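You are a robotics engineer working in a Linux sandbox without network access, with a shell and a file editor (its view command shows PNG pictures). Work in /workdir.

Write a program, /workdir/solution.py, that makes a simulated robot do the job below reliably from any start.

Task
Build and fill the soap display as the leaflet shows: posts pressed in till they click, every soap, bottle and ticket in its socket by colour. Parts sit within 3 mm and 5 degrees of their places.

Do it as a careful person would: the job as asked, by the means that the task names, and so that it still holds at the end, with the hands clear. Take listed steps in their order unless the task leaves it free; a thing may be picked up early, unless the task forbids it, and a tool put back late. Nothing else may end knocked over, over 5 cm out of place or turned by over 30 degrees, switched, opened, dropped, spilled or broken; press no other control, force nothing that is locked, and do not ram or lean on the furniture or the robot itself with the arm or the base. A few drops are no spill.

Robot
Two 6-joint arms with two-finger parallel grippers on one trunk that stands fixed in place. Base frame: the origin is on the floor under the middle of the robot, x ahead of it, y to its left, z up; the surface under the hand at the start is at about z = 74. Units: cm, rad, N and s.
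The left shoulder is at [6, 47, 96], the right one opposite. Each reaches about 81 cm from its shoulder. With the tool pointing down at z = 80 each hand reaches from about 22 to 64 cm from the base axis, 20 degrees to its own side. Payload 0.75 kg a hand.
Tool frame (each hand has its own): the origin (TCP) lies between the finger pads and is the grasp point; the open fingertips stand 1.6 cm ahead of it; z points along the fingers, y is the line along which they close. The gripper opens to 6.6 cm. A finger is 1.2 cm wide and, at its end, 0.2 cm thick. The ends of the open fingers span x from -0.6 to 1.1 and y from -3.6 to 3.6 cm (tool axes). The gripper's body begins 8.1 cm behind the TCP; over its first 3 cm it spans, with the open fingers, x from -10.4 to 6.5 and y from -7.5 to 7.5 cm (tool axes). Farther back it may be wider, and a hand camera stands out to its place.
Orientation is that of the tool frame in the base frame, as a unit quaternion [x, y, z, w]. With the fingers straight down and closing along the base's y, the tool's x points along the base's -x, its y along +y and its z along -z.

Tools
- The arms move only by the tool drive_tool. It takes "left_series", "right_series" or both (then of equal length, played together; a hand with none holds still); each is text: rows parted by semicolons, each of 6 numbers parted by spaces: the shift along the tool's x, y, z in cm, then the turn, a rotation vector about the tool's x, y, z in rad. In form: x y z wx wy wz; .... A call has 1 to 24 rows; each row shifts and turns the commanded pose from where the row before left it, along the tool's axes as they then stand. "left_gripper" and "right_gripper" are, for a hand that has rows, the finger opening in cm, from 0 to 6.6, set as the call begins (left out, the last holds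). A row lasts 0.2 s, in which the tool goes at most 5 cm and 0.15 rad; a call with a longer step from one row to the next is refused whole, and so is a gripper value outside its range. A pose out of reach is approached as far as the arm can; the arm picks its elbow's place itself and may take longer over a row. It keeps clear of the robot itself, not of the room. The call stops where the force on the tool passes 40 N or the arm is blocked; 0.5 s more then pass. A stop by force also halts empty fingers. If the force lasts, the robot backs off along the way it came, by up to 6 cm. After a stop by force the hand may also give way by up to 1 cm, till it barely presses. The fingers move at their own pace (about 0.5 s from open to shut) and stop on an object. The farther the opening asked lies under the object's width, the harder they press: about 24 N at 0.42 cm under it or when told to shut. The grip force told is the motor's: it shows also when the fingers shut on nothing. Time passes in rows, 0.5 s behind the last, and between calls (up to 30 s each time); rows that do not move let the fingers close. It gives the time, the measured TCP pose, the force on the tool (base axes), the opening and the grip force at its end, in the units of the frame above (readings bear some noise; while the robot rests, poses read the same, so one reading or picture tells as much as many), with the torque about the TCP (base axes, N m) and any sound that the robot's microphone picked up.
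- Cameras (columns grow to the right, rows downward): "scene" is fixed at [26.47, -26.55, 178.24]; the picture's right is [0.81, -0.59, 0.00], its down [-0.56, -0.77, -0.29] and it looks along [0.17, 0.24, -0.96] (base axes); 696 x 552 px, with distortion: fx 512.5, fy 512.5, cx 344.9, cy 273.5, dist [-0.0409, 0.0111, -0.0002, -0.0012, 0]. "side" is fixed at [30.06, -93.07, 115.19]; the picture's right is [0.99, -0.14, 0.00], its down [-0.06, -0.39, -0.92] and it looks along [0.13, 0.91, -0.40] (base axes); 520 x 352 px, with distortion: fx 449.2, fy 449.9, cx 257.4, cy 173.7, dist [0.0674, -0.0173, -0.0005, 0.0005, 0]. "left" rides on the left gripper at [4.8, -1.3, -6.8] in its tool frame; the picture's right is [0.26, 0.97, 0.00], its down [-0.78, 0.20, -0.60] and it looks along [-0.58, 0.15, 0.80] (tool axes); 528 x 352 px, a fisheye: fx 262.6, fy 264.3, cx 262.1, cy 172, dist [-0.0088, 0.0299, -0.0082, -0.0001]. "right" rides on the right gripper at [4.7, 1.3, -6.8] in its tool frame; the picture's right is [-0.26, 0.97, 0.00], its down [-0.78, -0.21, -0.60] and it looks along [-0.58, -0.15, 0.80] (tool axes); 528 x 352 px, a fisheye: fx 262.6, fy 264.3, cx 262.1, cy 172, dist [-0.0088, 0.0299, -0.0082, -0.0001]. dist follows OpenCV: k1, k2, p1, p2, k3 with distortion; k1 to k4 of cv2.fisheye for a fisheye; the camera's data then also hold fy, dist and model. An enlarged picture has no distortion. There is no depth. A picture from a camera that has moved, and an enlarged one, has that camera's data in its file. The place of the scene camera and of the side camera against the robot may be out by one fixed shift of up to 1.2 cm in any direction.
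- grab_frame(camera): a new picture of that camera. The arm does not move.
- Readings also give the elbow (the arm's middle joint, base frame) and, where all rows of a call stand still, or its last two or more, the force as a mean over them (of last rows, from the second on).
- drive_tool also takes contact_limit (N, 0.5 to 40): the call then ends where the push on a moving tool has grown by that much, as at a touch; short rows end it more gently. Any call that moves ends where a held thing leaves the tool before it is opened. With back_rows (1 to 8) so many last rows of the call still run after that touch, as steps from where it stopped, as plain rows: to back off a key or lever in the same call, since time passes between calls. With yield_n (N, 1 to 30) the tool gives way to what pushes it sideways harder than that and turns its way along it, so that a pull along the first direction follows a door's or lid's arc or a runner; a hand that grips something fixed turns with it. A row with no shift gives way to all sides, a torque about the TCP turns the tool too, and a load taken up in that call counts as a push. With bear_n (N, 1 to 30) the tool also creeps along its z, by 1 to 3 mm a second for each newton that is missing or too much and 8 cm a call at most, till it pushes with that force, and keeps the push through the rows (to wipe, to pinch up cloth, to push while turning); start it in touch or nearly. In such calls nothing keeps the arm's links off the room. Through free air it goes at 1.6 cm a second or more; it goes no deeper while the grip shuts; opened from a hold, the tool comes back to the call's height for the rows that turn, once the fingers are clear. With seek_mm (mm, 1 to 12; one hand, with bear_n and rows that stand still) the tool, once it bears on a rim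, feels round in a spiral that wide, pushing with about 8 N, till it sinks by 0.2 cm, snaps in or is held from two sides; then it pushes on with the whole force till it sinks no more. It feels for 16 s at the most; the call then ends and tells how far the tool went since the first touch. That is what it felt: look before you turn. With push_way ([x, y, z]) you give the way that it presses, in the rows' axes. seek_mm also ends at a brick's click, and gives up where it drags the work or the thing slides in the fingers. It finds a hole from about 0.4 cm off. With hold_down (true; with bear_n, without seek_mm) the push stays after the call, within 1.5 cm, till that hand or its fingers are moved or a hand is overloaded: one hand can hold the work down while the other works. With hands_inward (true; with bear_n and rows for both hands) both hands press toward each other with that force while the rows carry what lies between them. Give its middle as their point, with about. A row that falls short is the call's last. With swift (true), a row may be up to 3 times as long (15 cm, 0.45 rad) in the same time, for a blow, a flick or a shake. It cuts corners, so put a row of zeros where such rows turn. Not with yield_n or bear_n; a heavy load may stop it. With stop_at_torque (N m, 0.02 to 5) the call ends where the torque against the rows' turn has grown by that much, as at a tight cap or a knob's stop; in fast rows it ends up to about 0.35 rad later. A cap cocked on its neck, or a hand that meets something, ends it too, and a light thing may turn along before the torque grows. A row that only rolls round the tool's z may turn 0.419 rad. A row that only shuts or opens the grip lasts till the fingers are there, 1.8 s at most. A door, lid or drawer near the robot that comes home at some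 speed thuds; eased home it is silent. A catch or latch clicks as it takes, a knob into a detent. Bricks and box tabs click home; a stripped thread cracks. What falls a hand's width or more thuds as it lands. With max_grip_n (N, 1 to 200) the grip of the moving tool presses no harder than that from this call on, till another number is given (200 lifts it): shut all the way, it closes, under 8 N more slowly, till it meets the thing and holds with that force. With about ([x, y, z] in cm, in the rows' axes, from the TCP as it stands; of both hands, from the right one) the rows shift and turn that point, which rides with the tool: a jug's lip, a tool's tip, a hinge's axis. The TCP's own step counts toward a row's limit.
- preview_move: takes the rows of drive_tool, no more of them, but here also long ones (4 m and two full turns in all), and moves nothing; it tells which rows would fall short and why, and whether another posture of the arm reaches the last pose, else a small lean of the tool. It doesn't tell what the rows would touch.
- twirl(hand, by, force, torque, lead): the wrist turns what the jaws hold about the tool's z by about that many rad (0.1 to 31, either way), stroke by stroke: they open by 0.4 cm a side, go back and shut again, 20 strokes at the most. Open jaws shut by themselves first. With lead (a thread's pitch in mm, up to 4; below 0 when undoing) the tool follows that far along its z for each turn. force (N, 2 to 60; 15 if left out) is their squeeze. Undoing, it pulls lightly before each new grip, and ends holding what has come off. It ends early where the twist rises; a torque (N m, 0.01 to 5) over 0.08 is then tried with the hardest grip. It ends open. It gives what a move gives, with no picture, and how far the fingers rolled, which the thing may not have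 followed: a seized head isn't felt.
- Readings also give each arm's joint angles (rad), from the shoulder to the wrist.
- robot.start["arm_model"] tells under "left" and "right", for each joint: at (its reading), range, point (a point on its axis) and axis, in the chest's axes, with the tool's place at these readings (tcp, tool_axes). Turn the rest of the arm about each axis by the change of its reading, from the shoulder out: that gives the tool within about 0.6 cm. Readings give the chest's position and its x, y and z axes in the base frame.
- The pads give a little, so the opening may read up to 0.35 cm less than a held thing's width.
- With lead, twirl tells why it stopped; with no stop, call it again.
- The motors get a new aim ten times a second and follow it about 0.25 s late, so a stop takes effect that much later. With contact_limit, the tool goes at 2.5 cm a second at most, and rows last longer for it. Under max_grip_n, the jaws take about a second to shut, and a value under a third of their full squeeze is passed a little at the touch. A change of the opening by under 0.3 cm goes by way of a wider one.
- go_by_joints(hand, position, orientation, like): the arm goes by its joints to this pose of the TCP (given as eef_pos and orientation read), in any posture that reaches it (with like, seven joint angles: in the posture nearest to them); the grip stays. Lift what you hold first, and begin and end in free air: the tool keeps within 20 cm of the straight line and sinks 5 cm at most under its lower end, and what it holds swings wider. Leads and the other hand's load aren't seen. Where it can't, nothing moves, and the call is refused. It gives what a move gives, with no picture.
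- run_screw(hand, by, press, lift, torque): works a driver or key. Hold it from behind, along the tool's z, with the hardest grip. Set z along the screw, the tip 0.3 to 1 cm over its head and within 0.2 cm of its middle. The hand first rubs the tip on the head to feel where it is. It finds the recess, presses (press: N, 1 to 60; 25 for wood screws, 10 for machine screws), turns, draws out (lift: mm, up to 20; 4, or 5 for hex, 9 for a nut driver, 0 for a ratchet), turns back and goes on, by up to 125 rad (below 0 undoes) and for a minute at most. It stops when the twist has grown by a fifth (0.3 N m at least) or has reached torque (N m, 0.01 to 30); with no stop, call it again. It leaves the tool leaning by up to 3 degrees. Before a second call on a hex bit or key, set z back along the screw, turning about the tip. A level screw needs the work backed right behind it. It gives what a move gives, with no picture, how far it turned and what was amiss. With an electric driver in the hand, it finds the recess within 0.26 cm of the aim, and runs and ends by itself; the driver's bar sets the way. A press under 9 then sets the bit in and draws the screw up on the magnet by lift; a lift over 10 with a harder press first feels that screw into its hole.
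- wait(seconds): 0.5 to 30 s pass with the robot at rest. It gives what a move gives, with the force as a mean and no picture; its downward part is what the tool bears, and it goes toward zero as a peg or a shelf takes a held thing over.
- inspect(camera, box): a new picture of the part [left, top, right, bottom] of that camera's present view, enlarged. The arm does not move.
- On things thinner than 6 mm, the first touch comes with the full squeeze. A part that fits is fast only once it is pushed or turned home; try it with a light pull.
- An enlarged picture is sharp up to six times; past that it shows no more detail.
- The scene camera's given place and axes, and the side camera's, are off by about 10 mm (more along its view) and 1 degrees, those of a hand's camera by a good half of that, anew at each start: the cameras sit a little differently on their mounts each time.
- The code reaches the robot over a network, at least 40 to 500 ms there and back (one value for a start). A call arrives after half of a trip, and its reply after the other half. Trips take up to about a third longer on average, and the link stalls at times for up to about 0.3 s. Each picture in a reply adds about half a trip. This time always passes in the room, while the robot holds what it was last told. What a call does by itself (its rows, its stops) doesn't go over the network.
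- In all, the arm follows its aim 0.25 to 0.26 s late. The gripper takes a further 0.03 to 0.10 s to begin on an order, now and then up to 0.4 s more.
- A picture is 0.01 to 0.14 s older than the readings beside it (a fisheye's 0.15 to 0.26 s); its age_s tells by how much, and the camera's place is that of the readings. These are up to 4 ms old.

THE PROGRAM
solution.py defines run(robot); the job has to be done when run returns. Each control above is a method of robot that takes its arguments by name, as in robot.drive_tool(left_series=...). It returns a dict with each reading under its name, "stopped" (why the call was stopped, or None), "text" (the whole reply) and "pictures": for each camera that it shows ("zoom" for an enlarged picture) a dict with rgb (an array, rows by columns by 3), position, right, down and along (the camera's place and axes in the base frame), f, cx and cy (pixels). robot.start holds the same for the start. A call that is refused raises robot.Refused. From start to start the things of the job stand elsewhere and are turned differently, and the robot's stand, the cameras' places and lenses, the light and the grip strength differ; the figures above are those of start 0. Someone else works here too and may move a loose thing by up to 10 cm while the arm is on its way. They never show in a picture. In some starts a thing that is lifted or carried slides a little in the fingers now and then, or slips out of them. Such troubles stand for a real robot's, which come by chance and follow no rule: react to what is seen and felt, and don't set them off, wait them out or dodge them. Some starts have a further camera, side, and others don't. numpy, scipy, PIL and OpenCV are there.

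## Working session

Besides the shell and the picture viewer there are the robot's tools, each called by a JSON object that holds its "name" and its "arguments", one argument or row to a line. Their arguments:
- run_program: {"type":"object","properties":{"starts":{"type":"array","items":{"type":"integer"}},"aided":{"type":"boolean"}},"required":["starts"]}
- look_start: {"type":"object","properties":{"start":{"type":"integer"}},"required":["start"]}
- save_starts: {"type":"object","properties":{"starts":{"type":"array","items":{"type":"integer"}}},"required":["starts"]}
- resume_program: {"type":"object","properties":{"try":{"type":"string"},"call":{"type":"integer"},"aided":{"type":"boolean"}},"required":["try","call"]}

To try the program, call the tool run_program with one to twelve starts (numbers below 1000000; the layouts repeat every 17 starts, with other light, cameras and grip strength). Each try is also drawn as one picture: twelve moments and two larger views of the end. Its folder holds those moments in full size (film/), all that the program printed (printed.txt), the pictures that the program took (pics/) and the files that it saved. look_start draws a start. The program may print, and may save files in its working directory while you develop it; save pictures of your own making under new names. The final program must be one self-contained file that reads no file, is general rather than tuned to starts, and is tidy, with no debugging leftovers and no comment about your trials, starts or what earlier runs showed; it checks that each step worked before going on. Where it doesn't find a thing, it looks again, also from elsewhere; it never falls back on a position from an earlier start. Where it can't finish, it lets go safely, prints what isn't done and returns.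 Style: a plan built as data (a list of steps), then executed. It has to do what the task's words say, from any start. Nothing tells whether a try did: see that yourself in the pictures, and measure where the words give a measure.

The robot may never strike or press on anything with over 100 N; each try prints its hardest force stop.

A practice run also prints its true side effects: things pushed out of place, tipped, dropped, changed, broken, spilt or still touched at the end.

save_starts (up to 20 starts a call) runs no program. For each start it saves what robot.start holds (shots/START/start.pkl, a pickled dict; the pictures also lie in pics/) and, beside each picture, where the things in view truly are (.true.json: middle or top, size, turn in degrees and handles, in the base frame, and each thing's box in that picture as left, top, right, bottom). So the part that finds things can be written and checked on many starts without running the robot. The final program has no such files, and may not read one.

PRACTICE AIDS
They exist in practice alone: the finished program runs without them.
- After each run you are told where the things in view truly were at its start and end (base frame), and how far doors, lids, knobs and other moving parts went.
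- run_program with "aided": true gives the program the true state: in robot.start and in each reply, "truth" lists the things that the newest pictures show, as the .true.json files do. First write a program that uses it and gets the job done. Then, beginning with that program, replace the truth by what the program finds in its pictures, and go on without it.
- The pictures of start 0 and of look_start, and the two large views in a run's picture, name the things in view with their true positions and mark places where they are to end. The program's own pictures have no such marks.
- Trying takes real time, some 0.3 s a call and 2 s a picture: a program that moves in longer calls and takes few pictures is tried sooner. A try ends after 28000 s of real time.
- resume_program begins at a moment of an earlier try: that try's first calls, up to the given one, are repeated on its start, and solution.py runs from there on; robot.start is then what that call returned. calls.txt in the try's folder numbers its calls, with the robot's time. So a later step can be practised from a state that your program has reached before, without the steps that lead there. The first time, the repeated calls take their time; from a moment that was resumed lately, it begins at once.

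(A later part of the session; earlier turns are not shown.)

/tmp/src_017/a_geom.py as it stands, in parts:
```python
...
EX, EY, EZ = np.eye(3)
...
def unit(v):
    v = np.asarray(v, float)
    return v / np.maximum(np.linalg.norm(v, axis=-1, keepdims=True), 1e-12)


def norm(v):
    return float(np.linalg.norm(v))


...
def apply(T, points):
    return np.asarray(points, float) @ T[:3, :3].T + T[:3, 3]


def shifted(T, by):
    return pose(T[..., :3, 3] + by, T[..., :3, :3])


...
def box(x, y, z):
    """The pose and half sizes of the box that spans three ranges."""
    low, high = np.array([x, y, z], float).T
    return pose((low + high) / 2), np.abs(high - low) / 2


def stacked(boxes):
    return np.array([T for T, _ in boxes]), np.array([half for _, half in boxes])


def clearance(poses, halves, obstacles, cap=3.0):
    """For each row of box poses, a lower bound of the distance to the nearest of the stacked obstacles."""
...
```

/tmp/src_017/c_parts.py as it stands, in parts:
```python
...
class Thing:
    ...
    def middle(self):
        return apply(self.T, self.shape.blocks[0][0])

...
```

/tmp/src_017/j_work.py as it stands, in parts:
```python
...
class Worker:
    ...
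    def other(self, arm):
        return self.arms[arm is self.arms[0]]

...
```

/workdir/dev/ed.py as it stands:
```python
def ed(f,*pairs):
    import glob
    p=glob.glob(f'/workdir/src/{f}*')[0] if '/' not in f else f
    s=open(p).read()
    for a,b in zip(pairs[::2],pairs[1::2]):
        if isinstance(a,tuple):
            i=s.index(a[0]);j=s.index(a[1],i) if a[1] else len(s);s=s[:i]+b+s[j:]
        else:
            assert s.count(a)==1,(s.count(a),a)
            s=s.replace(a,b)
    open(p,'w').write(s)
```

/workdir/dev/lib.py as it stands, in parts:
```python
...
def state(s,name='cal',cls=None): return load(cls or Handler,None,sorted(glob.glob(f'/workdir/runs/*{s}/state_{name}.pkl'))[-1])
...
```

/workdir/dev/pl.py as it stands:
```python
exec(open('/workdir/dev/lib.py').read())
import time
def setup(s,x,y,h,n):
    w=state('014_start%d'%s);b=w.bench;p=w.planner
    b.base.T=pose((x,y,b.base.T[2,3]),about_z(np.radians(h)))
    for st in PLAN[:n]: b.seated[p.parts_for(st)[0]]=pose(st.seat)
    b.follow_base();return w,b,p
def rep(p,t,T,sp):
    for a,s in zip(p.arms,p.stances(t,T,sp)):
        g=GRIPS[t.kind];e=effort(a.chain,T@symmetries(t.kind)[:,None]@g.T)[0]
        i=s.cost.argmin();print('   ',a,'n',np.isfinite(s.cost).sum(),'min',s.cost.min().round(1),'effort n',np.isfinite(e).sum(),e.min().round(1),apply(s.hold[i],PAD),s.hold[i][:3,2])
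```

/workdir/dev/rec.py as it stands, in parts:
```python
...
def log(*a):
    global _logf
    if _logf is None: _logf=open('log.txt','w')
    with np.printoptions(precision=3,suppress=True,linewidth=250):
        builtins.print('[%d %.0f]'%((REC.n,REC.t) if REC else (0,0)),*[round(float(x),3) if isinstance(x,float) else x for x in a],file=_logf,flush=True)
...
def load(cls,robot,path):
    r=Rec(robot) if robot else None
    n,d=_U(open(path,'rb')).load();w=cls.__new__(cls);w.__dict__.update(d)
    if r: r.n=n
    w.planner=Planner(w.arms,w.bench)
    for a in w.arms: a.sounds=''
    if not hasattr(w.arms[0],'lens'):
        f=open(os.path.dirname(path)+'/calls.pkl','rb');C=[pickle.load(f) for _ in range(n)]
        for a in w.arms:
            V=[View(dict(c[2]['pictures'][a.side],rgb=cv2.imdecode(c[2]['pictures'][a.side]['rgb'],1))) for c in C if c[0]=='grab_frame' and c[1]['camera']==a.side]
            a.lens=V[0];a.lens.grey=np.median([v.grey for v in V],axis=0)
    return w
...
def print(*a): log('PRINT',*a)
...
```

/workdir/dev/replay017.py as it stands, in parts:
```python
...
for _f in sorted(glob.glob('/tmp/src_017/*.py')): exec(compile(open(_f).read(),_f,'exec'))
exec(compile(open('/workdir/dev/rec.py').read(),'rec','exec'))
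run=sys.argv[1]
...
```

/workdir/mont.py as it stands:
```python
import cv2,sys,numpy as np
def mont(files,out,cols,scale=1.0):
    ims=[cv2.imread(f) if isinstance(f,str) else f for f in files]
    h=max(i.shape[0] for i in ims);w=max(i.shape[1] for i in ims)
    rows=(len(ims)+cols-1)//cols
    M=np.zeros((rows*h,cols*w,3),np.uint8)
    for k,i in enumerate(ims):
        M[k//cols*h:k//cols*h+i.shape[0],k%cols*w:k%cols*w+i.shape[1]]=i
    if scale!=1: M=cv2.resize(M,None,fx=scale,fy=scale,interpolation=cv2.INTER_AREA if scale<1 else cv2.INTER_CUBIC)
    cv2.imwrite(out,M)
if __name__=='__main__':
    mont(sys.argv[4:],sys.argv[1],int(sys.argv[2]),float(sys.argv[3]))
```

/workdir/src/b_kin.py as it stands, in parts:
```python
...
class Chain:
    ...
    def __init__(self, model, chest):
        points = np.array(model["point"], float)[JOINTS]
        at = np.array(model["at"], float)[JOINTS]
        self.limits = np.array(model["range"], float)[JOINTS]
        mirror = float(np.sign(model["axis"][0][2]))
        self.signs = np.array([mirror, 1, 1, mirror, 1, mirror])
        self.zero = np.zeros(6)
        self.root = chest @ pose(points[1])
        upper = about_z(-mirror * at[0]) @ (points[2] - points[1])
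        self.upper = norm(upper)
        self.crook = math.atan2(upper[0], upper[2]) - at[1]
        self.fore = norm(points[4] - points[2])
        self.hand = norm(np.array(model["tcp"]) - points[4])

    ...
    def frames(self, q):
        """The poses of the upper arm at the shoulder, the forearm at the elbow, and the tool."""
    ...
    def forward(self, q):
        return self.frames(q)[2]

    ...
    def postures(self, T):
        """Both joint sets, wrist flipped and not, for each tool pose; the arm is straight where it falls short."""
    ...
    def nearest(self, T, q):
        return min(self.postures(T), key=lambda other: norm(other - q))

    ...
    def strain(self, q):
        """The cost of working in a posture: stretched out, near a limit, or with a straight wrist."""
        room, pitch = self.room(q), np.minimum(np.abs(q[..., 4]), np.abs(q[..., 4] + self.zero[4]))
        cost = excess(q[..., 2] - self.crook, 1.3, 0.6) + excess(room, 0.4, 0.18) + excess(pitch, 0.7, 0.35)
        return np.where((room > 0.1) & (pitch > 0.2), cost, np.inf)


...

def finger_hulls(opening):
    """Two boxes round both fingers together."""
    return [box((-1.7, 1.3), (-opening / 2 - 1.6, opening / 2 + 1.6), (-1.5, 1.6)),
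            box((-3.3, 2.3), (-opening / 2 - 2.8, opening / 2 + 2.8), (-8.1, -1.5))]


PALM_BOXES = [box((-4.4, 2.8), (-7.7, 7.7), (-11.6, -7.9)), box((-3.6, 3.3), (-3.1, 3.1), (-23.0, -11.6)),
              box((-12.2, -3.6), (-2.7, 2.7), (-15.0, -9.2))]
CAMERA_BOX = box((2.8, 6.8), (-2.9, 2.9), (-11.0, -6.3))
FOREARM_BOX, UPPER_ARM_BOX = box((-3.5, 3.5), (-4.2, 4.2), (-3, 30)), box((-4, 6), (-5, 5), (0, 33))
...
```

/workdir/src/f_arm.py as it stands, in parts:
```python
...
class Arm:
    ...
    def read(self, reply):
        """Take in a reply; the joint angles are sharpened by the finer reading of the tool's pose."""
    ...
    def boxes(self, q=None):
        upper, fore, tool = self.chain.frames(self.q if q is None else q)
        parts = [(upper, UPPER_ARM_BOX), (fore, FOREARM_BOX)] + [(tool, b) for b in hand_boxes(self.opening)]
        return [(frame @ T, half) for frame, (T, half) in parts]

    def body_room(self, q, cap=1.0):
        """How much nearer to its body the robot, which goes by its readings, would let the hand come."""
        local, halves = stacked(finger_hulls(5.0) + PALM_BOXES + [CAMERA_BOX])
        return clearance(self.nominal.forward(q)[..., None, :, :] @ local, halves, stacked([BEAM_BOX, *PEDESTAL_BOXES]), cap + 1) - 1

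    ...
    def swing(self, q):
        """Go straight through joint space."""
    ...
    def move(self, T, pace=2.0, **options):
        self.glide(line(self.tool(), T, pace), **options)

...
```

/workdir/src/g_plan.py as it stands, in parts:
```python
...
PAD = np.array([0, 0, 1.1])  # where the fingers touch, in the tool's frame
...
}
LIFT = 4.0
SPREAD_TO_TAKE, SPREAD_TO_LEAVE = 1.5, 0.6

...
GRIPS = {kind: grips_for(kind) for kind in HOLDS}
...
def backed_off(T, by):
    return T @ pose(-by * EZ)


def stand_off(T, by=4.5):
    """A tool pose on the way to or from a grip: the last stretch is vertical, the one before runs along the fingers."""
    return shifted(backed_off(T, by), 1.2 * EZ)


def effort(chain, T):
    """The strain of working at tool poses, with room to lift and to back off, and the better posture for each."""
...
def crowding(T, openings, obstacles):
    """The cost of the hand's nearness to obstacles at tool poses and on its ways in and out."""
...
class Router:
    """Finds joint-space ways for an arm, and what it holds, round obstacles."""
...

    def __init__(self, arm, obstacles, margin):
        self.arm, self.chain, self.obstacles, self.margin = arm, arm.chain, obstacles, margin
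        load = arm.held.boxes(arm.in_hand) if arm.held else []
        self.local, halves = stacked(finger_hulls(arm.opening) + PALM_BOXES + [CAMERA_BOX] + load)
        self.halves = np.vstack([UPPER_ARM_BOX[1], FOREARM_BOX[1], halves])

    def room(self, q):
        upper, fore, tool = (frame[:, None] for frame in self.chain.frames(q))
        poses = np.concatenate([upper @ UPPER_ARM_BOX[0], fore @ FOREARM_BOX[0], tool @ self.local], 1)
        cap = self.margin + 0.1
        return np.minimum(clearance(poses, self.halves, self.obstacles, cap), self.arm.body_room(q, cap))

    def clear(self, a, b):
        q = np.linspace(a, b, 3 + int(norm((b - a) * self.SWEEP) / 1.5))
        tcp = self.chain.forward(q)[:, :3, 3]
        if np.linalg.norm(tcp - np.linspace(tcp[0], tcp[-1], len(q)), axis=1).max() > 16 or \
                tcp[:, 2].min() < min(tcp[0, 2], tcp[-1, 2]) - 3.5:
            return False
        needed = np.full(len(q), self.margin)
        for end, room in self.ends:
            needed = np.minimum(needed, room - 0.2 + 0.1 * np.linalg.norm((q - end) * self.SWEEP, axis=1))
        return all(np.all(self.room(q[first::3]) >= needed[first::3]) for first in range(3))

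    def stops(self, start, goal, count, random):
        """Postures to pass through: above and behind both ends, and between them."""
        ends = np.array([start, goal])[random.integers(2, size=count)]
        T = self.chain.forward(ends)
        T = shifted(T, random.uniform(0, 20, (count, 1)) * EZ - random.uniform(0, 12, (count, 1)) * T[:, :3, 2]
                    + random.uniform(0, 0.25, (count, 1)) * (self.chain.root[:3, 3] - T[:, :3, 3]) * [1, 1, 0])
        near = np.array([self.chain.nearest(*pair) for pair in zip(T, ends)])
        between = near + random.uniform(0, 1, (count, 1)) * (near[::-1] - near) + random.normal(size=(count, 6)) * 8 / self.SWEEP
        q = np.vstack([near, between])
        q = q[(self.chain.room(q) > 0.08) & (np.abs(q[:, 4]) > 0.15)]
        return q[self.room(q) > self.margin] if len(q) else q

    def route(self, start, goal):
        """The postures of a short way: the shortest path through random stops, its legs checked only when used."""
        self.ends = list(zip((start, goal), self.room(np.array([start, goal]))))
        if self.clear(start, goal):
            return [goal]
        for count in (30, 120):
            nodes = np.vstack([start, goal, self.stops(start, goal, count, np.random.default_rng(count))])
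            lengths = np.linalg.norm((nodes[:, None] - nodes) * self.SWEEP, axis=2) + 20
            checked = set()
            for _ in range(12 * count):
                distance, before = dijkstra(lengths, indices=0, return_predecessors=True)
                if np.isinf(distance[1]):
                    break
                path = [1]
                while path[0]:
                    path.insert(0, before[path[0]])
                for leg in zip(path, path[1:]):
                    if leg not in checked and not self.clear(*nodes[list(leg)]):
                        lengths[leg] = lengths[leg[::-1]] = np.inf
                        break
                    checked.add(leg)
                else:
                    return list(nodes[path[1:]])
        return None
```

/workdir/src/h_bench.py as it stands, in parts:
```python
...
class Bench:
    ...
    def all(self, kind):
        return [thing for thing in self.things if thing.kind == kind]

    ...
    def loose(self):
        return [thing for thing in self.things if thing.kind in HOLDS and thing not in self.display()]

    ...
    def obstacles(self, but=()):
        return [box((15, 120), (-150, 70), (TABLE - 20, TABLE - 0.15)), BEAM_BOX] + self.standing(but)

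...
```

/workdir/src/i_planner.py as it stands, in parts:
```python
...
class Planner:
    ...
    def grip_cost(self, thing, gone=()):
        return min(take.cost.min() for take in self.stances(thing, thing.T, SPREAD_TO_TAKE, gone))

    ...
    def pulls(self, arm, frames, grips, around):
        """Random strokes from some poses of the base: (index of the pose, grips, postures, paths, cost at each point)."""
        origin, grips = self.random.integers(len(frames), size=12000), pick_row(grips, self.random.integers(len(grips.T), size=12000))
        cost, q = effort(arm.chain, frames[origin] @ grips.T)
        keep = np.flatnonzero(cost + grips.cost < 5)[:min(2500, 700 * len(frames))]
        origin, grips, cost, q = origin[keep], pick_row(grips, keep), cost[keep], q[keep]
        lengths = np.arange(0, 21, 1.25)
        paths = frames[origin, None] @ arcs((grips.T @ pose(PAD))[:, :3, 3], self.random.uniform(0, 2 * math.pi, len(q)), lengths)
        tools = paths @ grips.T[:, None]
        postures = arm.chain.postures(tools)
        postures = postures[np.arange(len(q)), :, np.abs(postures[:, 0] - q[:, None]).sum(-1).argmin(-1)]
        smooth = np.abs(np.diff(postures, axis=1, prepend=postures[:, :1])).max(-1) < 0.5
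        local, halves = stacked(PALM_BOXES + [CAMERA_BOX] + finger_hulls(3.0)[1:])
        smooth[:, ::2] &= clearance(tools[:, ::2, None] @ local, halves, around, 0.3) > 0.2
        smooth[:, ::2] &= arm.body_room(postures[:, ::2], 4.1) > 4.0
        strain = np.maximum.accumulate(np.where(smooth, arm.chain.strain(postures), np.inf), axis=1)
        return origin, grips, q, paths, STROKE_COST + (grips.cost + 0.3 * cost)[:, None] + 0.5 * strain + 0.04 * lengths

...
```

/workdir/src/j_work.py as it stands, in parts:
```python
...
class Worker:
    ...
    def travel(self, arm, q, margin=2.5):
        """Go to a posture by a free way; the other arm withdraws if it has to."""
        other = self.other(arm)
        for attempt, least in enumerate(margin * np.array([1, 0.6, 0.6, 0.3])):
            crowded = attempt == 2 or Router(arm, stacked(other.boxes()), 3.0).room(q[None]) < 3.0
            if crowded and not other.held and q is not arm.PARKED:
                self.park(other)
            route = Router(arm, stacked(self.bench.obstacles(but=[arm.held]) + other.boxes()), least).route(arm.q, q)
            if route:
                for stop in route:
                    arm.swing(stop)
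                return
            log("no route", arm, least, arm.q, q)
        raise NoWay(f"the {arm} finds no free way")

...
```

```bash
cd /workdir && cat > /tmp/t.py <<'E'
exec(open('/workdir/dev/pl.py').read())
w=state('017_start175','trouble579',Job);b=w.bench;p=w.planner
g=[t for t in b.loose() if t.kind=='soap' and t.paint=='green'][0]
G=GRIPS['soap'];a=w.arms[0];obs=stacked(b.obstacles(but=[g]));obs2=stacked(b.obstacles(but=b.all('soap')))
for T,wd in zip(G.T,G.width):
  if abs(apply(T,PAD)[2]-5.1)<.15 and abs(apply(T,PAD)[1])<.1:
   for a in w.arms:
    X=g.T@T;d=norm(backed_off(X,a.chain.hand)[:3,3]-a.chain.root[:3,3])
    if d<61 and X[2,2]<.1: q=a.chain.postures(X);print(a.side[0],wd,X[:3,2].round(1),X[2,0].round(1),round(d,1),q[0].round(2),a.chain.strain(q).round(1),effort(a.chain,X)[0].round(1),crowding(X[None],np.array([wd+1.5]),obs).round(1),crowding(X[None],np.array([wd+1.5]),obs2).round(1))
E
python3 /tmp/t.py
```

```text
l 4.0 [ 0.6 -0.5 -0.6] 0.8 58.9 [0.58 1.2  0.67 0.35 0.48 2.84] [inf inf] inf [inf] [0.5]
l 4.0 [ 0.6 -0.6 -0.5] 0.9 57.1 [0.58 1.15 0.88 1.19 0.22 1.99] [inf inf] inf [inf] [inf]
l 4.0 [ 0.7 -0.6 -0.3] 0.9 56.1 [0.57 1.16 0.97 2.55 0.33 0.63] [inf inf] inf [inf] [inf]
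l 4.0 [ 0.7 -0.7 -0.2] 1.0 55.9 [0.57 1.22 0.99 2.82 0.56 0.37] [inf inf] inf [inf] [inf]
l 4.0 [ 0.7 -0.7  0. ] 1.0 56.6 [0.57 1.32 0.93 2.91 0.76 0.29] [inf inf] inf [inf] [inf]
l 4.0 [ 0.6 -0.5 -0.6] -0.8 58.9 [ 0.58  1.2   0.67  0.35  0.48 -0.3 ] [inf inf] inf [inf] [0.5]
l 4.0 [ 0.6 -0.6 -0.5] -0.9 57.1 [ 0.58  1.15  0.88  1.19  0.22 -1.15] [inf inf] inf [inf] [0.5]
l 4.0 [ 0.7 -0.6 -0.3] -0.9 56.1 [ 0.57  1.16  0.97  2.55  0.33 -2.51] [inf inf] inf [inf] [0.4]
l 4.0 [ 0.7 -0.7 -0.2] -1.0 55.9 [ 0.57  1.22  0.99  2.82  0.56 -2.77] [inf inf] inf [inf] [inf]
l 4.0 [ 0.7 -0.7  0. ] -1.0 56.6 [ 0.57  1.32  0.93  2.91  0.76 -2.85] [inf inf] inf [inf] [inf]
r 2.6 [ 0.6  0.6 -0.5] 0.9 59.6 [0.67 1.29 0.57 0.51 0.24 2.55] [inf inf] inf [inf] [inf]
r 2.6 [ 0.6  0.7 -0.3] 0.9 58.5 [0.66 1.27 0.73 2.08 0.14 0.99] [inf inf] inf [inf] [inf]
r 2.6 [ 0.7  0.7 -0.2] 1.0 58.3 [0.66 1.32 0.75 2.7  0.34 0.37] [inf inf] inf [inf] [inf]
r 2.6 [0.7 0.7 0. ] 1.0 58.9 [0.66 1.43 0.67 2.84 0.52 0.24] [inf inf] inf [inf] [inf]
r 2.6 [ 0.6  0.6 -0.5] -0.9 59.6 [ 0.67  1.29  0.57  0.51  0.24 -0.59] [inf inf] inf [inf] [inf]
r 2.6 [ 0.6  0.7 -0.3] -0.9 58.5 [ 0.66  1.27  0.73  2.08  0.14 -2.15] [inf inf] inf [inf] [inf]
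r 2.6 [ 0.7  0.7 -0.2] -1.0 58.3 [ 0.66  1.32  0.75  2.7   0.34 -2.77] [inf inf] inf [inf] [inf]
r 2.6 [0.7 0.7 0. ] -1.0 58.9 [ 0.66  1.43  0.67  2.84  0.52 -2.9 ] [inf inf] inf [inf] [inf]
```

```bash
cd /workdir && cat > /tmp/x.py <<'E'
exec(open('/workdir/dev/ed.py').read())
ed('b_','''        mirror = float(''','''        self.limits[1, 1] += 0.07  # the shoulder needs less margin than the rest, as it sags beyond its command
        mirror = float(''')
E
python3 /tmp/x.py; cat > /tmp/t.py <<'E'
exec(open('/workdir/dev/pl.py').read())
for s in ('017_start175','017_start171','014_start185'):
    w=state(s);print([(t.middle()[:2].round(),round(float(w.planner.grip_cost(t)),1)) for t in w.bench.all('soap') if t.middle()[0]>62])
E
python3 /tmp/t.py; dev/tr 017_start173 1300 1886 "pink soap" | cut -c1-120 | tail -8; dev/lr 017_start173 1400 1886 150 | grep -i "pink soap"; dev/tr 017_start171 1000 2214 "bottle" | cut -c1-130 | tail -5;  dev/lr 017_start171 1755 1870 150 | grep -v look | head -40
```

```text
[(array([67.,  3.]), inf), (array([69.,  9.]), 4.2)]
[(array([65., 24.]), inf), (array([65.,  9.]), inf)]
[(array([69., 23.]), inf), (array([64., 11.]), 4.3)]
1445 ('pink soap box', 52.1, 6.0, 78.5, -176.0, 10)
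1446 ('pink soap box', 52.1, 5.9, 78.5, -176.0, 11)
1447 ('pink soap box', 52.1, 5.9, 78.5, -176.0, 12)
1448 ('pink soap box', 52.1, 6.0, 78.5, -176.0, 11)
1453 ('pink soap box', 52.6, 6.1, 78.8, -176.0, 14)
1454 ('pink soap box', 53.3, 6.6, 78.8, -177.0, 31)
1572 ('pink soap box', 53.3, 6.6, 78.8, -176.0, 31)
1726 ('pink soap box', 53.3, 6.6, 78.8, -176.0, 32)
1460 saved trouble1460 real 3176 TRUTH pink soap box [-1.3 0 .5] tilt 31
1469 stock: seated pink soap .851
1512 saved real 3296 TRUTH pink soap box [-1.3 0 .5] tilt 31
1861 stock: seated pink soap .821
1385 ('bottle shelf', 44.1, -10.1, 82.6, -119.0, 1) ('orange hand wash bottle', 48.1, -3.2, 86.9, 161.0, 1)
1397 ('orange hand wash bottle', 48.0, -3.1, 86.9, 161.0, 0)
1398 ('bottle shelf', 44.1, -10.0, 82.6, -119.0, 0) ('orange hand wash bottle', 48.0, -3.0, 86.9, 161.0, 0)
1399 ('bottle shelf', 44.1, -9.9, 82.6, -119.0, 0) ('orange hand wash bottle', 48.0, -2.9, 86.9, 161.0, 0)
1958 ('bottle shelf', 44.1, -10.1, 82.6, -119.0, 0)
1757 sink .12 -.13 1.12 4| .18 .11 .62 2| .19 .09 .18 5| .18 .01 .09 11| 
1760 PRINT Taking stock as the green ticket has shifted too far in the fingers.
1760 saved trouble1760 real 3511 TRUTH yellow price ticket [.1 0 ] tilt 0
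1770 stock: lost green ticket 0
1770 stock: lost blue ticket .508
1770 stock: seated wood support .812
1770 stock: seated wood support .795
1770 stock: seated wood shelf .837
1770 stock: seated white post .797
1770 stock: seated white post .776
1770 stock: seated teal header .897
1770 stock: seated orange bottle .887
1770 stock: seated white bottle .835
1770 stock: seated white bottle .263
1777 measure [[.14 11] [.08 6] [. ]] base [8 3 10] [-.005 .079 -.01] sd [.06 .06 .2]
1777 owners [[.18 -.02 .0]] [[.71 204]]
1777 verify white bottle [-.25 -.01 -.02 -.02 -.07 ] .134
1777 stock: seated orange bottle .912
1777 stock: seated pink soap .841
1777 stock: seated yellow soap .866
1777 stock: seated green soap .89
1777 stock: seated blue soap .866
1777 stock: seated purple soap .864
1777 stock: seated pink ticket .611
1777 stock: seated yellow ticket .542
1782 measure [[.74 53] [.76 55]] base [57 52] [.073 -.063 .001] sd [.07 .07 .02]
1782 verify yellow ticket [-.02 .02 -.03 . -.01 .01] .733
1789 find green ticket [.93 .85 -.02 -.08 .91 .89] [44.4 11.6 75.7] [0 . 1]
1794 find blue ticket [.5 .78 -.03 -.09 .84 .78] [36.6 11.5 76.1] [. . 1]
1801 find white bottle [.14 .09 .09 .15 .09 .17] [42.1 -14.6 85.5] [.19 -.05 .98]
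1810 find white bottle [.03 -.05 . -.06 .06 .01 .01 -.02 .14 .43 .15 .16 .15 .15] [44.3 -8.4 86.8] [. -.02 1]
1822 find white bottle [0 -.04 .11 .09 .03 -.01 .13 .31 .09 .14 .12 .12] [42.3 -10.3 86.3] [.21 .04 .98]
1831 find white bottle [.12 .13 .13 .12] [41.5 -12.7 85.6] [0 -.01 1]
1846 find white bottle [.11 .04 .11 .12] [41.3 -12.8 85.2] [-.29 .34 .9]
1856 find white bottle [.01 -.01 .03 -.02 .1 .05 .17 .07 .18 .1 .11 .11] [41.5 -13. 85.7] [-.01 0 1]
1868 find white bottle [.13 .19 .13 .2] [42.6 -14.1 85.5] [.31 .11 .94]
1868 PRINT The white bottle is nowhere to be seen.
1868 saved real 3708 TRUTH yellow price ticket [.1 0 ] tilt 0
1868 === carry green ticket (0.0 -6.7 -1.2 left arm 2.149 pad [. . 2.6] dir [. .5 -.9]
```

```bash
cd /workdir && dev/lr 017_start173 1375 1460 170 | grep -vE "look|measure|hover"; dev/lr 017_start171 1105 1400 150 | grep -E "===|verify|PRINT|TRUTH|lost|find"; ls runs/017_start171/fit | grep -E "^(1777|1810)"; ls runs/017_start173/fit | grep -E "^14[3-5]"
```

```text
1376 gauge .9 pad [.03 .16 5.99] turn [0 . 0] off [.03 -.11 2.38 0 . ] 3.9
1385 sink -.01 -.02 1.02 3| -.01 .00 .78 2| -.02 .02 .54 3| -.02 -.01 .20 2| .10 -.09 .05 5| .10 -.09 .05 4| 
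1388 gauge .862 pad [.05 .13 5.98] turn [. . ] off [. .04 .07 . 0 -.01] 3.9
1392 verify pink soap [.01 .09 .05 .01 . 0] .855
1392 saved real 2993 TRUTH pink soap box [0 .2 ] tilt 0
1392 === carry yellow soap (-5.6 -2.9 -1.2 left arm 1.792 pad [0 -.5 5.5] dir [. .8 -.6]
1397 sight yellow soap .964 [.069 -.051 -.013]
1399 shut [.13 -.04 -.1] 3.9 4.0
1400 refused swing [-.215 .206 2.489 .934 1.038 .444] [-.023 -.01 2.51 .145 1.238 .064]
1401 refused swing [-.052 .019 2.508 .284 1.193 .118] [.147 .057 1.9 -1.301 -.377 -.601]
1403 refused swing [.056 .085 1.98 -2.881 .054 1.474] [.476 .386 1.836 -1.98 -.843 -1.888]
1406 refused swing [.219 .335 1.864 .791 .414 -3.058] [.569 .618 1.626 -1.929 -.768 -1.879]
1415 gauge .907 pad [-.06 -.53 5.42] turn [.02 . .01] off [-11.55 -18. .99 .16 -.93 1.71] 3.9
1423 sink 9.87 18.81 1.07 -5| 9.96 18.33 1.20 -1| 10.53 17.89 1.58 2| 
1431 gauge .937 pad [-.05 -.65 5.85] turn [-.01 .07 0] off [-14.88 -15.75 2.46 .21 -.75 1.56] 3.9
1439 sink 4.40 21.02 .03 -4| 2.49 17.43 1.91 -6| 3.97 17.45 3.40 -1| 
1445 gauge .933 pad [-.02 -.74 6.41] turn [-.01 -.13 ] off [-1.79 -1.9 3.58 -.07 -.08 .15] 3.9
1452 sink 1.69 .14 3.11 0| 1.58 .17 3.19 2| 
1457 gauge .923 pad [-.03 -.78 6.58] turn [0 -.25 -.01] off [-1.84 -2.3 3.84 -.2 -.09 .14] 3.9
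1458 while placing: the yellow soap has slipped out of the fingers
1460 PRINT Taking stock as the yellow soap has slipped out of the fingers.
1460 saved trouble1460 real 3176 TRUTH pink soap box [-1.3 0 .5] tilt 31
1105 PRINT Taking stock as the orange bottle does not go home.
1105 saved trouble1105 real 2259 TRUTH header board [-.1 0 ] tilt 0
1115 stock: lost orange bottle 0
1115 stock: lost blue ticket .508
1121 find orange bottle [.73 .56] [50.5 33.3 77.3] [. 0 1]
1128 find blue ticket [.69 .72 -.03 -.09 .77 .72] [36.7 11.5 76.1] [0 .01 1]
1128 saved real 2312 TRUTH header board [-.1 0 ] tilt 0
1128 === carry orange bottle (-8.1 2.6 6.1 left arm .359 pad [. . 4.4] dir [. .6 -.8]
1159 verify orange bottle [.01 .03 -.06 -.01 .01 0] .823
1159 saved real 2382 TRUTH orange hand wash bottle [.2 .1 ] tilt 0
1159 === carry white bottle (-2.7 2.6 6.1 left arm 2.14 pad [. . 5.4] dir [. .9 -.3]
1190 verify white bottle [.05 .03 -.01 0 .01 ] .829
1190 === carry white bottle (2.7 2.6 6.1 left arm 2.741 pad [. . 5.4] dir [. .9 -.3]
1224 verify white bottle [.07 .07 -.06 0 . .02] .841
1224 === carry orange bottle None left arm 5.341 pad [. . 4.4] dir [-.3 -.1 -.9]
1290 PRINT Taking stock as the orange bottle does not go home.
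1299 stock: lost orange bottle 0
1299 stock: lost yellow ticket .547
1299 stock: lost blue ticket .508
1307 find orange bottle [.58 .68] [47.8 18.8 77.1] [. 0 1]
1312 find yellow ticket [.75 .68 -.02 -.08 .76 .7] [51.8 11.8 76.1] [0 . 1]
1317 find blue ticket [.71 .81 -.03 -.09 .86 .82] [36.7 11.6 76.1] [. . 1]
1317 === carry orange bottle None left arm 5.229 pad [. . 4.4] dir [. . -1]
1339 === carry orange bottle (8.1 2.6 6.1 right arm .732 pad [. 0 4.4] dir [-.2 .6 -.8]
1777_m_0.jpg
1777_m_1.jpg
1777_m_2.jpg
1810_s_0.jpg
1810_s_1.jpg
1810_s_2.jpg
1431_m_0.jpg
1431_m_1.jpg
1431_m_2.jpg
1445_m_0.jpg
1445_m_1.jpg
1445_m_2.jpg
1457_m_0.jpg
1457_m_1.jpg
1457_m_2.jpg
```

```bash
cd /workdir && python3 mont.py v/a.png 3 0.9 runs/017_start171/fit/1224_m_*.jpg runs/017_start171/fit/1777_m_*.jpg; tail -c 1500 runs/017_start171/printed.txt; ls runs/017_start171 | grep -v state
```

```text
calls.pkl
calls.txt
film
film.png
fit
log.txt
pics
printed.txt
solution.py
```

View /workdir/v/a.png

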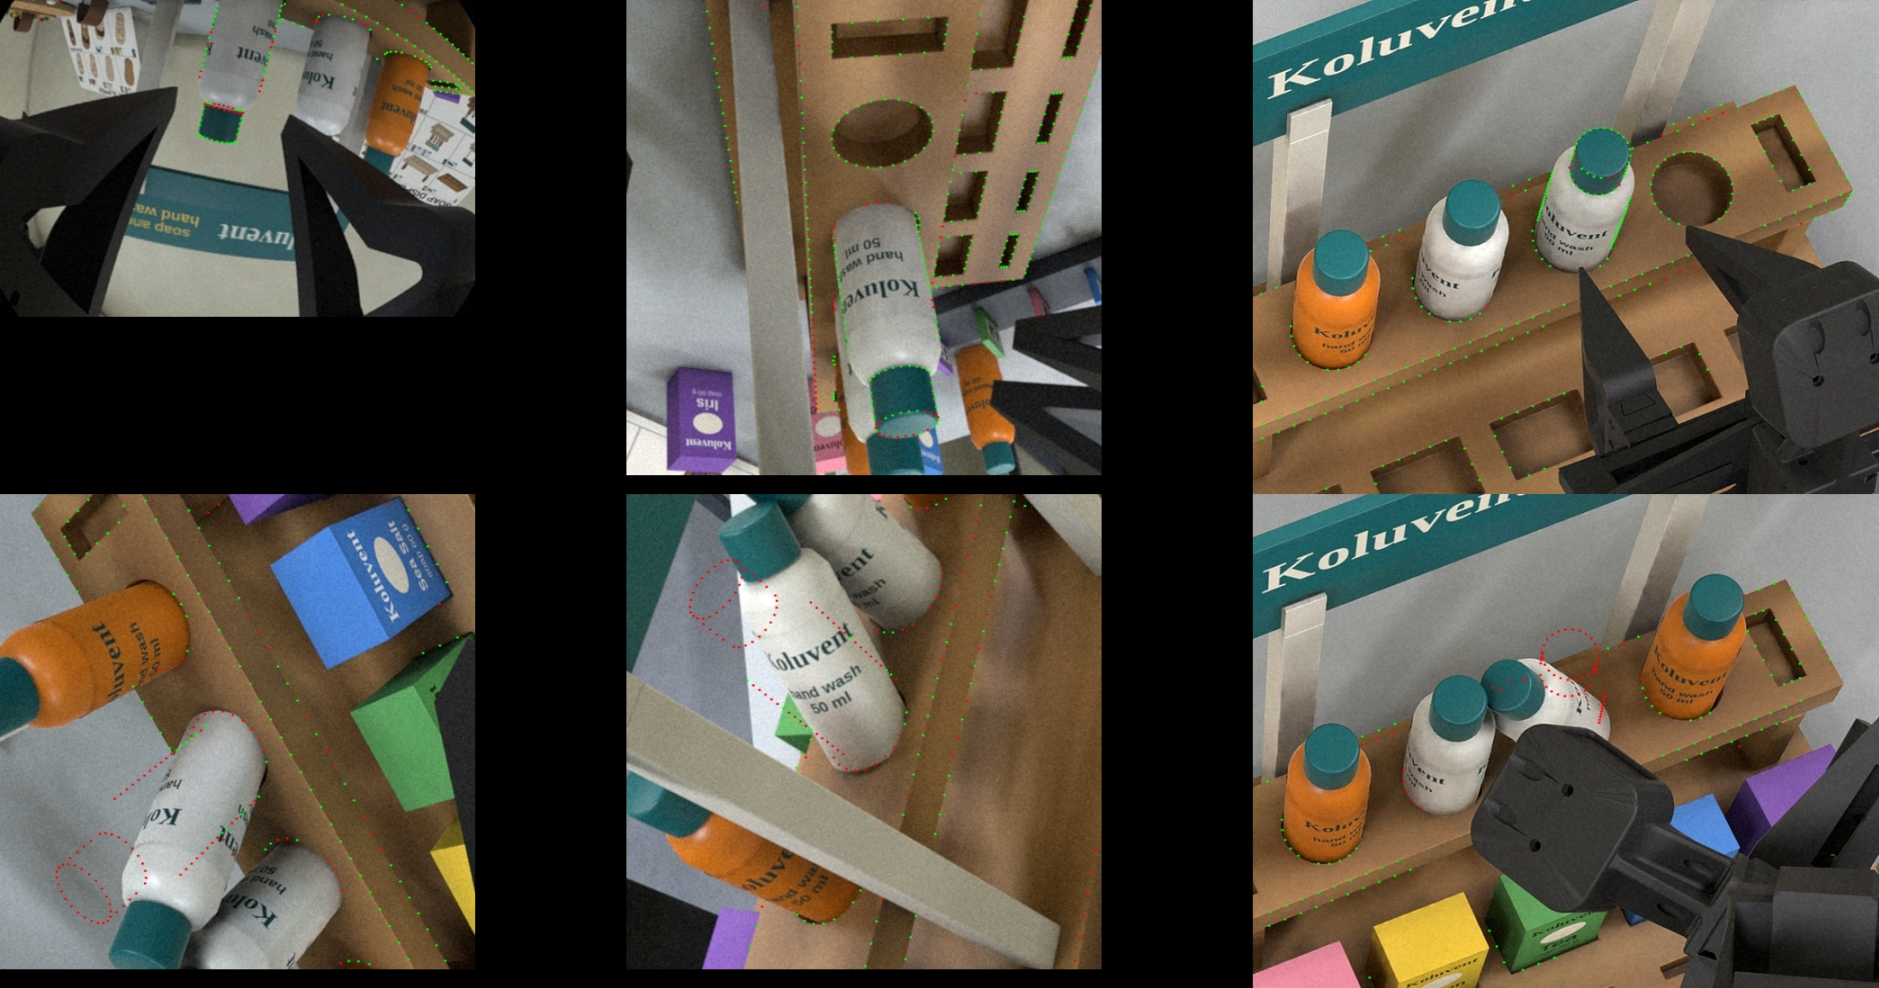

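```bash
cd /workdir && dev/lr 017_start171 1339 1415 190 | grep -vE "look|measure|hover|owners"; ls runs/017_start171/fit | awk '{n=substr($0,1,4)+0; if(n>1339&&n<1420)printf "%s ",$0}'
```

```text
1339 sight orange bottle .747 [-.072 .045 -.009]
1339 saved real 2699 
1339 === carry orange bottle (8.1 2.6 6.1 right arm .732 pad [. 0 4.4] dir [-.2 .6 -.8]
1345 sight orange bottle .64 [.141 -.074 -.01]
1349 shut [.02 .13 .11] 3.08 3.2
1356 gauge .562 pad [.16 .03 4.67] turn [.01 -.02 .01] off [-.13 -.17 2.45 -.03 . .01] 3.08
1362 sink .07 .15 1.37 6| .08 .16 1.36 6| .11 .17 1.38 9| 
1366 gauge .509 pad [.24 -.07 5.11] turn [.01 -.03 .01] off [.05 -.07 1.93 -.03 0 .01] 3.08
1372 sink .14 .07 2.03 11| .14 .10 2.03 14| 
1376 gauge .744 pad [.16 .03 6.2] turn [-.02 -.01 -.02] off [.48 .12 1.6 0 -.03 .01] 3.08
1385 sink -.02 .14 1.31 3| .13 .11 1.13 5| .16 .09 1.12 6| .38 .12 1.09 11| 
1389 gauge .778 pad [.17 .03 6.19] turn [. 0 ] off [.46 .37 2.24 0 -.01 0] 3.08
1399 sink -.08 .11 .99 4| -.09 .19 .57 3| -.07 .20 .11 3| -.01 .28 -.06 6| .03 .34 -.06 8| 
1402 gauge .8 pad [.18 .08 6.18] turn [0 0 ] off [-.18 -.01 -.07 0 . 0] 3.08
1407 verify orange bottle [-.1 .08 -.1 0 .01 0] .823
1407 saved real 2830 
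1407 === carry pink soap None left arm 5.594 pad [. . 5.2] dir [.3 0 -.9]
1410 sight pink soap .988 [-.128 -.044 .006]
1412 shut [.12 .26 .08] 2.55 2.6
1345_s_0.jpg 1356_m_0.jpg 1356_m_1.jpg 1366_m_0.jpg 1366_m_1.jpg 1376_m_0.jpg 1376_m_1.jpg 1389_m_0.jpg 1389_m_1.jpg 1402_m_0.jpg 1402_m_1.jpg 1407_m_0.jpg 1407_m_1.jpg 1407_m_2.jpg 1410_s_0.jpg 1417_s_0.jpg 
```

```bash
cd /workdir/runs/017_start171/fit && python3 /workdir/mont.py /workdir/v/a.png 4 0.85 1356_m_[01].jpg 1366_m_[01].jpg 1376_m_[01].jpg 1407_m_[12].jpg
```

```text
(no output)
```

View /workdir/v/a.png

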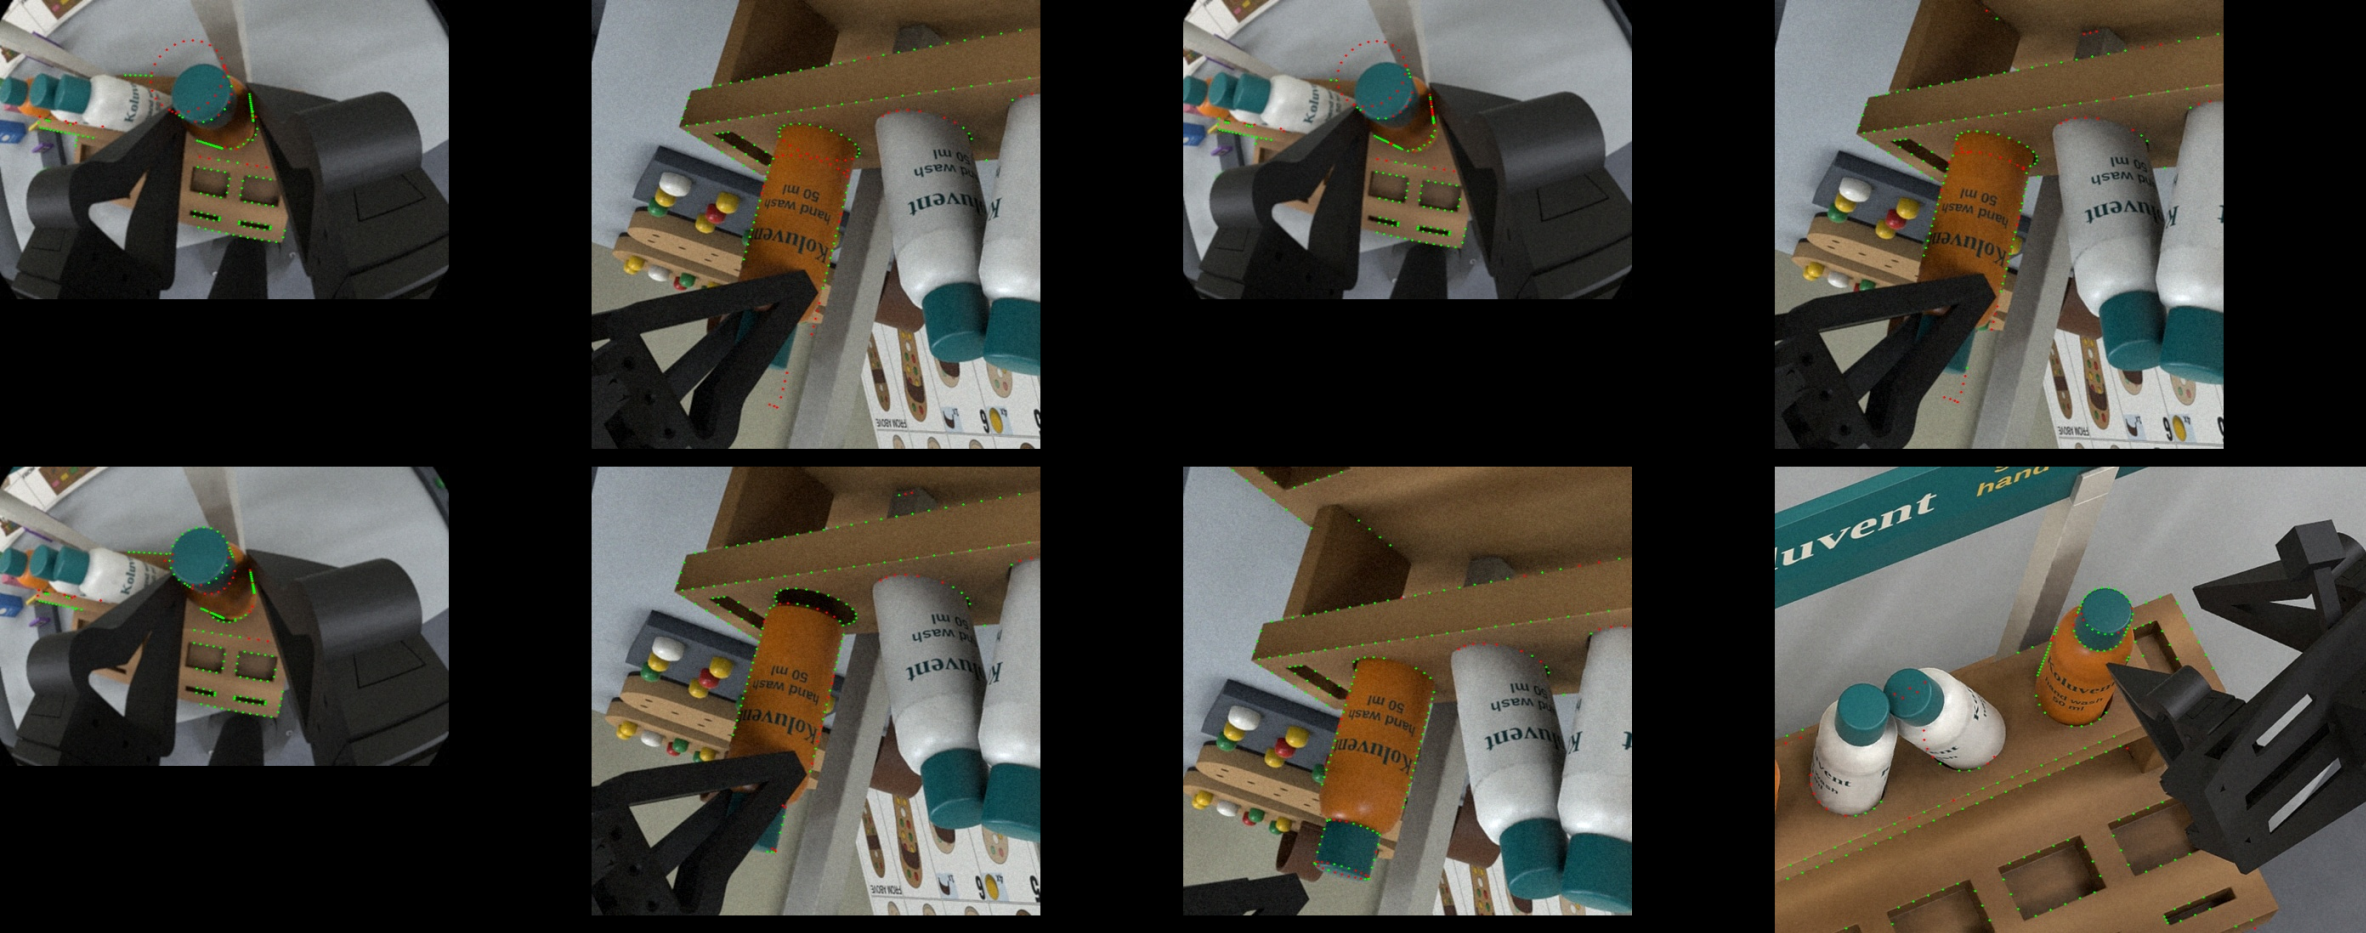

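```bash
cd /workdir
cat > /tmp/x.py <<'E'
exec(open('/workdir/dev/ed.py').read())
ed('b_',('def finger_hulls(opening):','PALM_BOXES = '),'''def finger_hulls(opening):
    """The fingers more coarsely."""
    steps = (((-3.3, 2.3), 2.8, (-8.1, -1.5)), ((-1.7, 1.3), 1.6, (-1.5, 1.6)))
    return [box(x, (side * opening / 2, side * (opening / 2 + outer)), z) for x, outer, z in steps for side in (-1, 1)]


''')
ed('i_','finger_hulls(3.0)[1:]','finger_hulls(3.0)[:2]')
ed('g_',('    def __init__(self, arm, obstacles, margin):','    def stops(self'),'''    def __init__(self, arm, obstacles, margin):
        self.arm, self.chain, self.obstacles, self.margin = arm, arm.chain, obstacles, margin
        load = [b for slip in (0, SLIP) if arm.held for b in arm.held.boxes(shifted(arm.in_hand, -slip * arm.tool()[2, :3]))]
        self.local, halves = stacked(finger_hulls(arm.opening) + PALM_BOXES + [CAMERA_BOX] + load)
        self.halves = np.vstack([UPPER_ARM_BOX[1], FOREARM_BOX[1], halves])

    def rooms(self, q):
        """For each posture, the room round each part of the arm and its load, and that to the robot's body."""
        upper, fore, tool = (frame[:, None] for frame in self.chain.frames(q))
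        poses, cap = np.concatenate([upper @ UPPER_ARM_BOX[0], fore @ FOREARM_BOX[0], tool @ self.local], 1), self.margin + 0.1
        return np.c_[clearance(poses[:, :, None], self.halves[:, None], self.obstacles, cap), self.arm.body_room(q, cap)]

    def room(self, q):
        return self.rooms(q).min(1)

    def gate(self, q):
        """The nearest posture in the open to which a straight way leads from q: upward, back along the fingers or between."""
        T, best = self.chain.forward(q), (-np.inf, q)
        for way in unit([EZ, EZ - T[:3, 2], 0.1 * EZ - T[:3, 2]]):
            ray = [q]
            for far in range(1, 14):
                ray.append(self.chain.nearest(shifted(T, far * way), ray[-1]))
            ray = np.array(ray)
            rooms = self.rooms(ray)
            safe = np.all(rooms > np.minimum(rooms[0] - 0.2, 1.2), axis=1) & (self.chain.room(ray) > 0.08)
            safe &= np.abs(np.diff(ray, axis=0, prepend=ray[:1])).max(1) < 0.2
            for far in range(1 + np.cumprod(safe[1:]).sum()):
                best = max(best, (rooms[far].min() + rooms[far].mean() - 0.04 * far, ray[far]), key=lambda pair: pair[0])
        return best[1]

    def clear(self, a, b):
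        q = np.linspace(a, b, 3 + int(norm((b - a) * self.SWEEP) / 1.5))
        tcp = self.chain.forward(q)[:, :3, 3]
        if np.linalg.norm(tcp - np.linspace(tcp[0], tcp[-1], len(q)), axis=1).max() > 16 or \\
                tcp[:, 2].min() < min(tcp[0, 2], tcp[-1, 2]) - 3.5:
            return False
        needed = self.margin
        for end, rooms in self.ends:
            needed = np.minimum(needed, rooms - 0.3 + 0.1 * np.linalg.norm((q - end) * self.SWEEP, axis=1, keepdims=True))
        return all(np.all(self.rooms(q[first::3]) >= needed[first::3]) for first in range(3))

''','self.room(np.array([start, goal]))','self.rooms(np.array([start, goal]))',
'''LIFT = 4.0
''','''LIFT, SLIP = 4.0, 2.0  # a part is raised by the one, and may slide down in the fingers by the other
''')
ed('j_',('            route = Router(','            log("no route"'),'''            router = Router(arm, stacked(self.bench.obstacles(but=[arm.held]) + other.boxes()), least)
            start, goal = router.gate(arm.q), router.gate(q)
            route = router.route(start, goal)
            if route:
                if np.any(start != arm.q):
                    arm.move(arm.chain.forward(start), rest=False)
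                for stop in route:
                    arm.swing(stop)
                if np.any(goal != q):
                    arm.move(arm.chain.forward(q))
                return
''')
E
python3 /tmp/x.py; cat > /tmp/t.py <<'E'
exec(open('/workdir/dev/pl.py').read())
w=state('017_start175','trouble579',Job);b=w.bench;p=w.planner
g=[t for t in b.loose() if t.kind=='soap' and t.paint=='green'][0]
print(p.grip_cost(g),p.grip_cost(g,b.all('soap')))
G=GRIPS['soap'];a=w.arms[0];obs=stacked(b.obstacles(but=[g]))
for T,wd in zip(G.T,G.width):
    X=g.T@T;q=a.chain.postures(X)
    if np.isfinite(a.chain.strain(q)).any() and np.isfinite(crowding(X[None],np.array([wd+1.5]),obs)[0]):
        print(apply(T,PAD).round(1),X[:3,2].round(1),q[0].round(2),a.chain.strain(q).round(1),effort(a.chain,X)[0].round(1),a.chain.postures(shifted(X,4*EZ))[0,3:].round(2),a.chain.postures(stand_off(X))[0,3:].round(2))
E
python3 /tmp/t.py
```

```text
inf inf
```

```bash
cd /workdir && sed -i 's/obs=stacked(b.obstacles(but=\[g\]))/obs=stacked(b.obstacles(but=b.all("soap")))/' /tmp/t.py && python3 /tmp/t.py | head -14
```

```text
inf inf
```

```bash
cd /workdir && python3 - <<'E'
exec(open('/workdir/dev/ed.py').read())
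ed('/workdir/dev/rec.py',"    for a in w.arms: a.sounds=''\n","    for a in w.arms: a.sounds='';a.chain.limits[1,1]=a.nominal.limits[1,1]=1.22173+.07\n")
E
python3 /tmp/t.py | head -14
```

```text
inf 4.43588520517266
[ 0.  -0.5  4.4] [ 0.6 -0.5 -0.6] [0.58 1.18 0.73 0.38 0.44 2.8 ] [3.8 4.1] 5.1 [0.34 0.5  2.85] [0.52 0.35 2.65]
[ 0.  -0.5  4.4] [ 0.6 -0.5 -0.6] [ 0.58  1.18  0.73  0.38  0.44 -0.34] [3.8 4.1] 5.1 [ 0.34  0.5  -0.29] [ 0.52  0.35 -0.49]
[ 0.  -0.4  4.4] [ 0.7 -0.6 -0.3] [ 0.57  1.16  1.    2.6   0.35 -2.56] [3.4 3.8] 4.4 [ 2.51  0.32 -2.46] [ 2.74  0.47 -2.71]
[ 0.  -0.5  5. ] [ 0.6 -0.5 -0.6] [0.58 1.17 0.73 0.37 0.45 2.81] [3.6 3.9] 4.8 [0.33 0.51 2.86] [0.5  0.36 2.67]
[ 0.  -0.5  5. ] [ 0.6 -0.5 -0.6] [ 0.58  1.17  0.73  0.37  0.45 -0.33] [3.6 3.9] 4.8 [ 0.33  0.51 -0.29] [ 0.5   0.36 -0.47]
[ 0.  -0.4  5. ] [ 0.7 -0.6 -0.3] [ 0.57  1.15  1.01  2.59  0.35 -2.55] [3.2 3.6] 4.3 [ 2.49  0.31 -2.44] [ 2.73  0.46 -2.7 ]
[ 0.  -0.5  5.5] [ 0.6 -0.5 -0.6] [0.58 1.16 0.74 0.37 0.45 2.82] [3.4 3.7] 4.7 [0.32 0.51 2.86] [0.49 0.37 2.68]
[ 0.  -0.5  5.5] [ 0.6 -0.5 -0.6] [ 0.58  1.16  0.74  0.37  0.45 -0.33] [3.4 3.7] 4.6 [ 0.32  0.51 -0.28] [ 0.49  0.37 -0.46]
[ 0.  -0.4  5.5] [ 0.7 -0.6 -0.3] [ 0.57  1.14  1.02  2.58  0.34 -2.54] [3.1 3.5] 4.1 [ 2.47  0.31 -2.42] [ 2.72  0.46 -2.69]
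[0.  0.  4.4] [ 0.7 -0.6 -0.3] [ 0.57  1.18  0.96  2.57  0.34 -2.52] [3.8 4.2] 4.9 [ 2.46  0.3  -2.41] [ 2.73  0.46 -2.7 ]
[0. 0. 5.] [ 0.7 -0.6 -0.3] [ 0.57  1.16  0.97  2.55  0.33 -2.51] [3.6 4. ] 4.7 [ 2.44  0.3  -2.39] [ 2.72  0.45 -2.69]
[0.  0.  5.5] [ 0.6 -0.5 -0.6] [0.58 1.19 0.68 0.34 0.48 2.84] [3.8 4.1] 5.1 [0.31 0.54 2.88] [0.46 0.38 2.71]
[0.  0.  5.5] [ 0.6 -0.5 -0.6] [ 0.58  1.19  0.68  0.34  0.48 -0.3 ] [3.8 4.1] 5.1 [ 0.31  0.54 -0.26] [ 0.46  0.38 -0.43]
```

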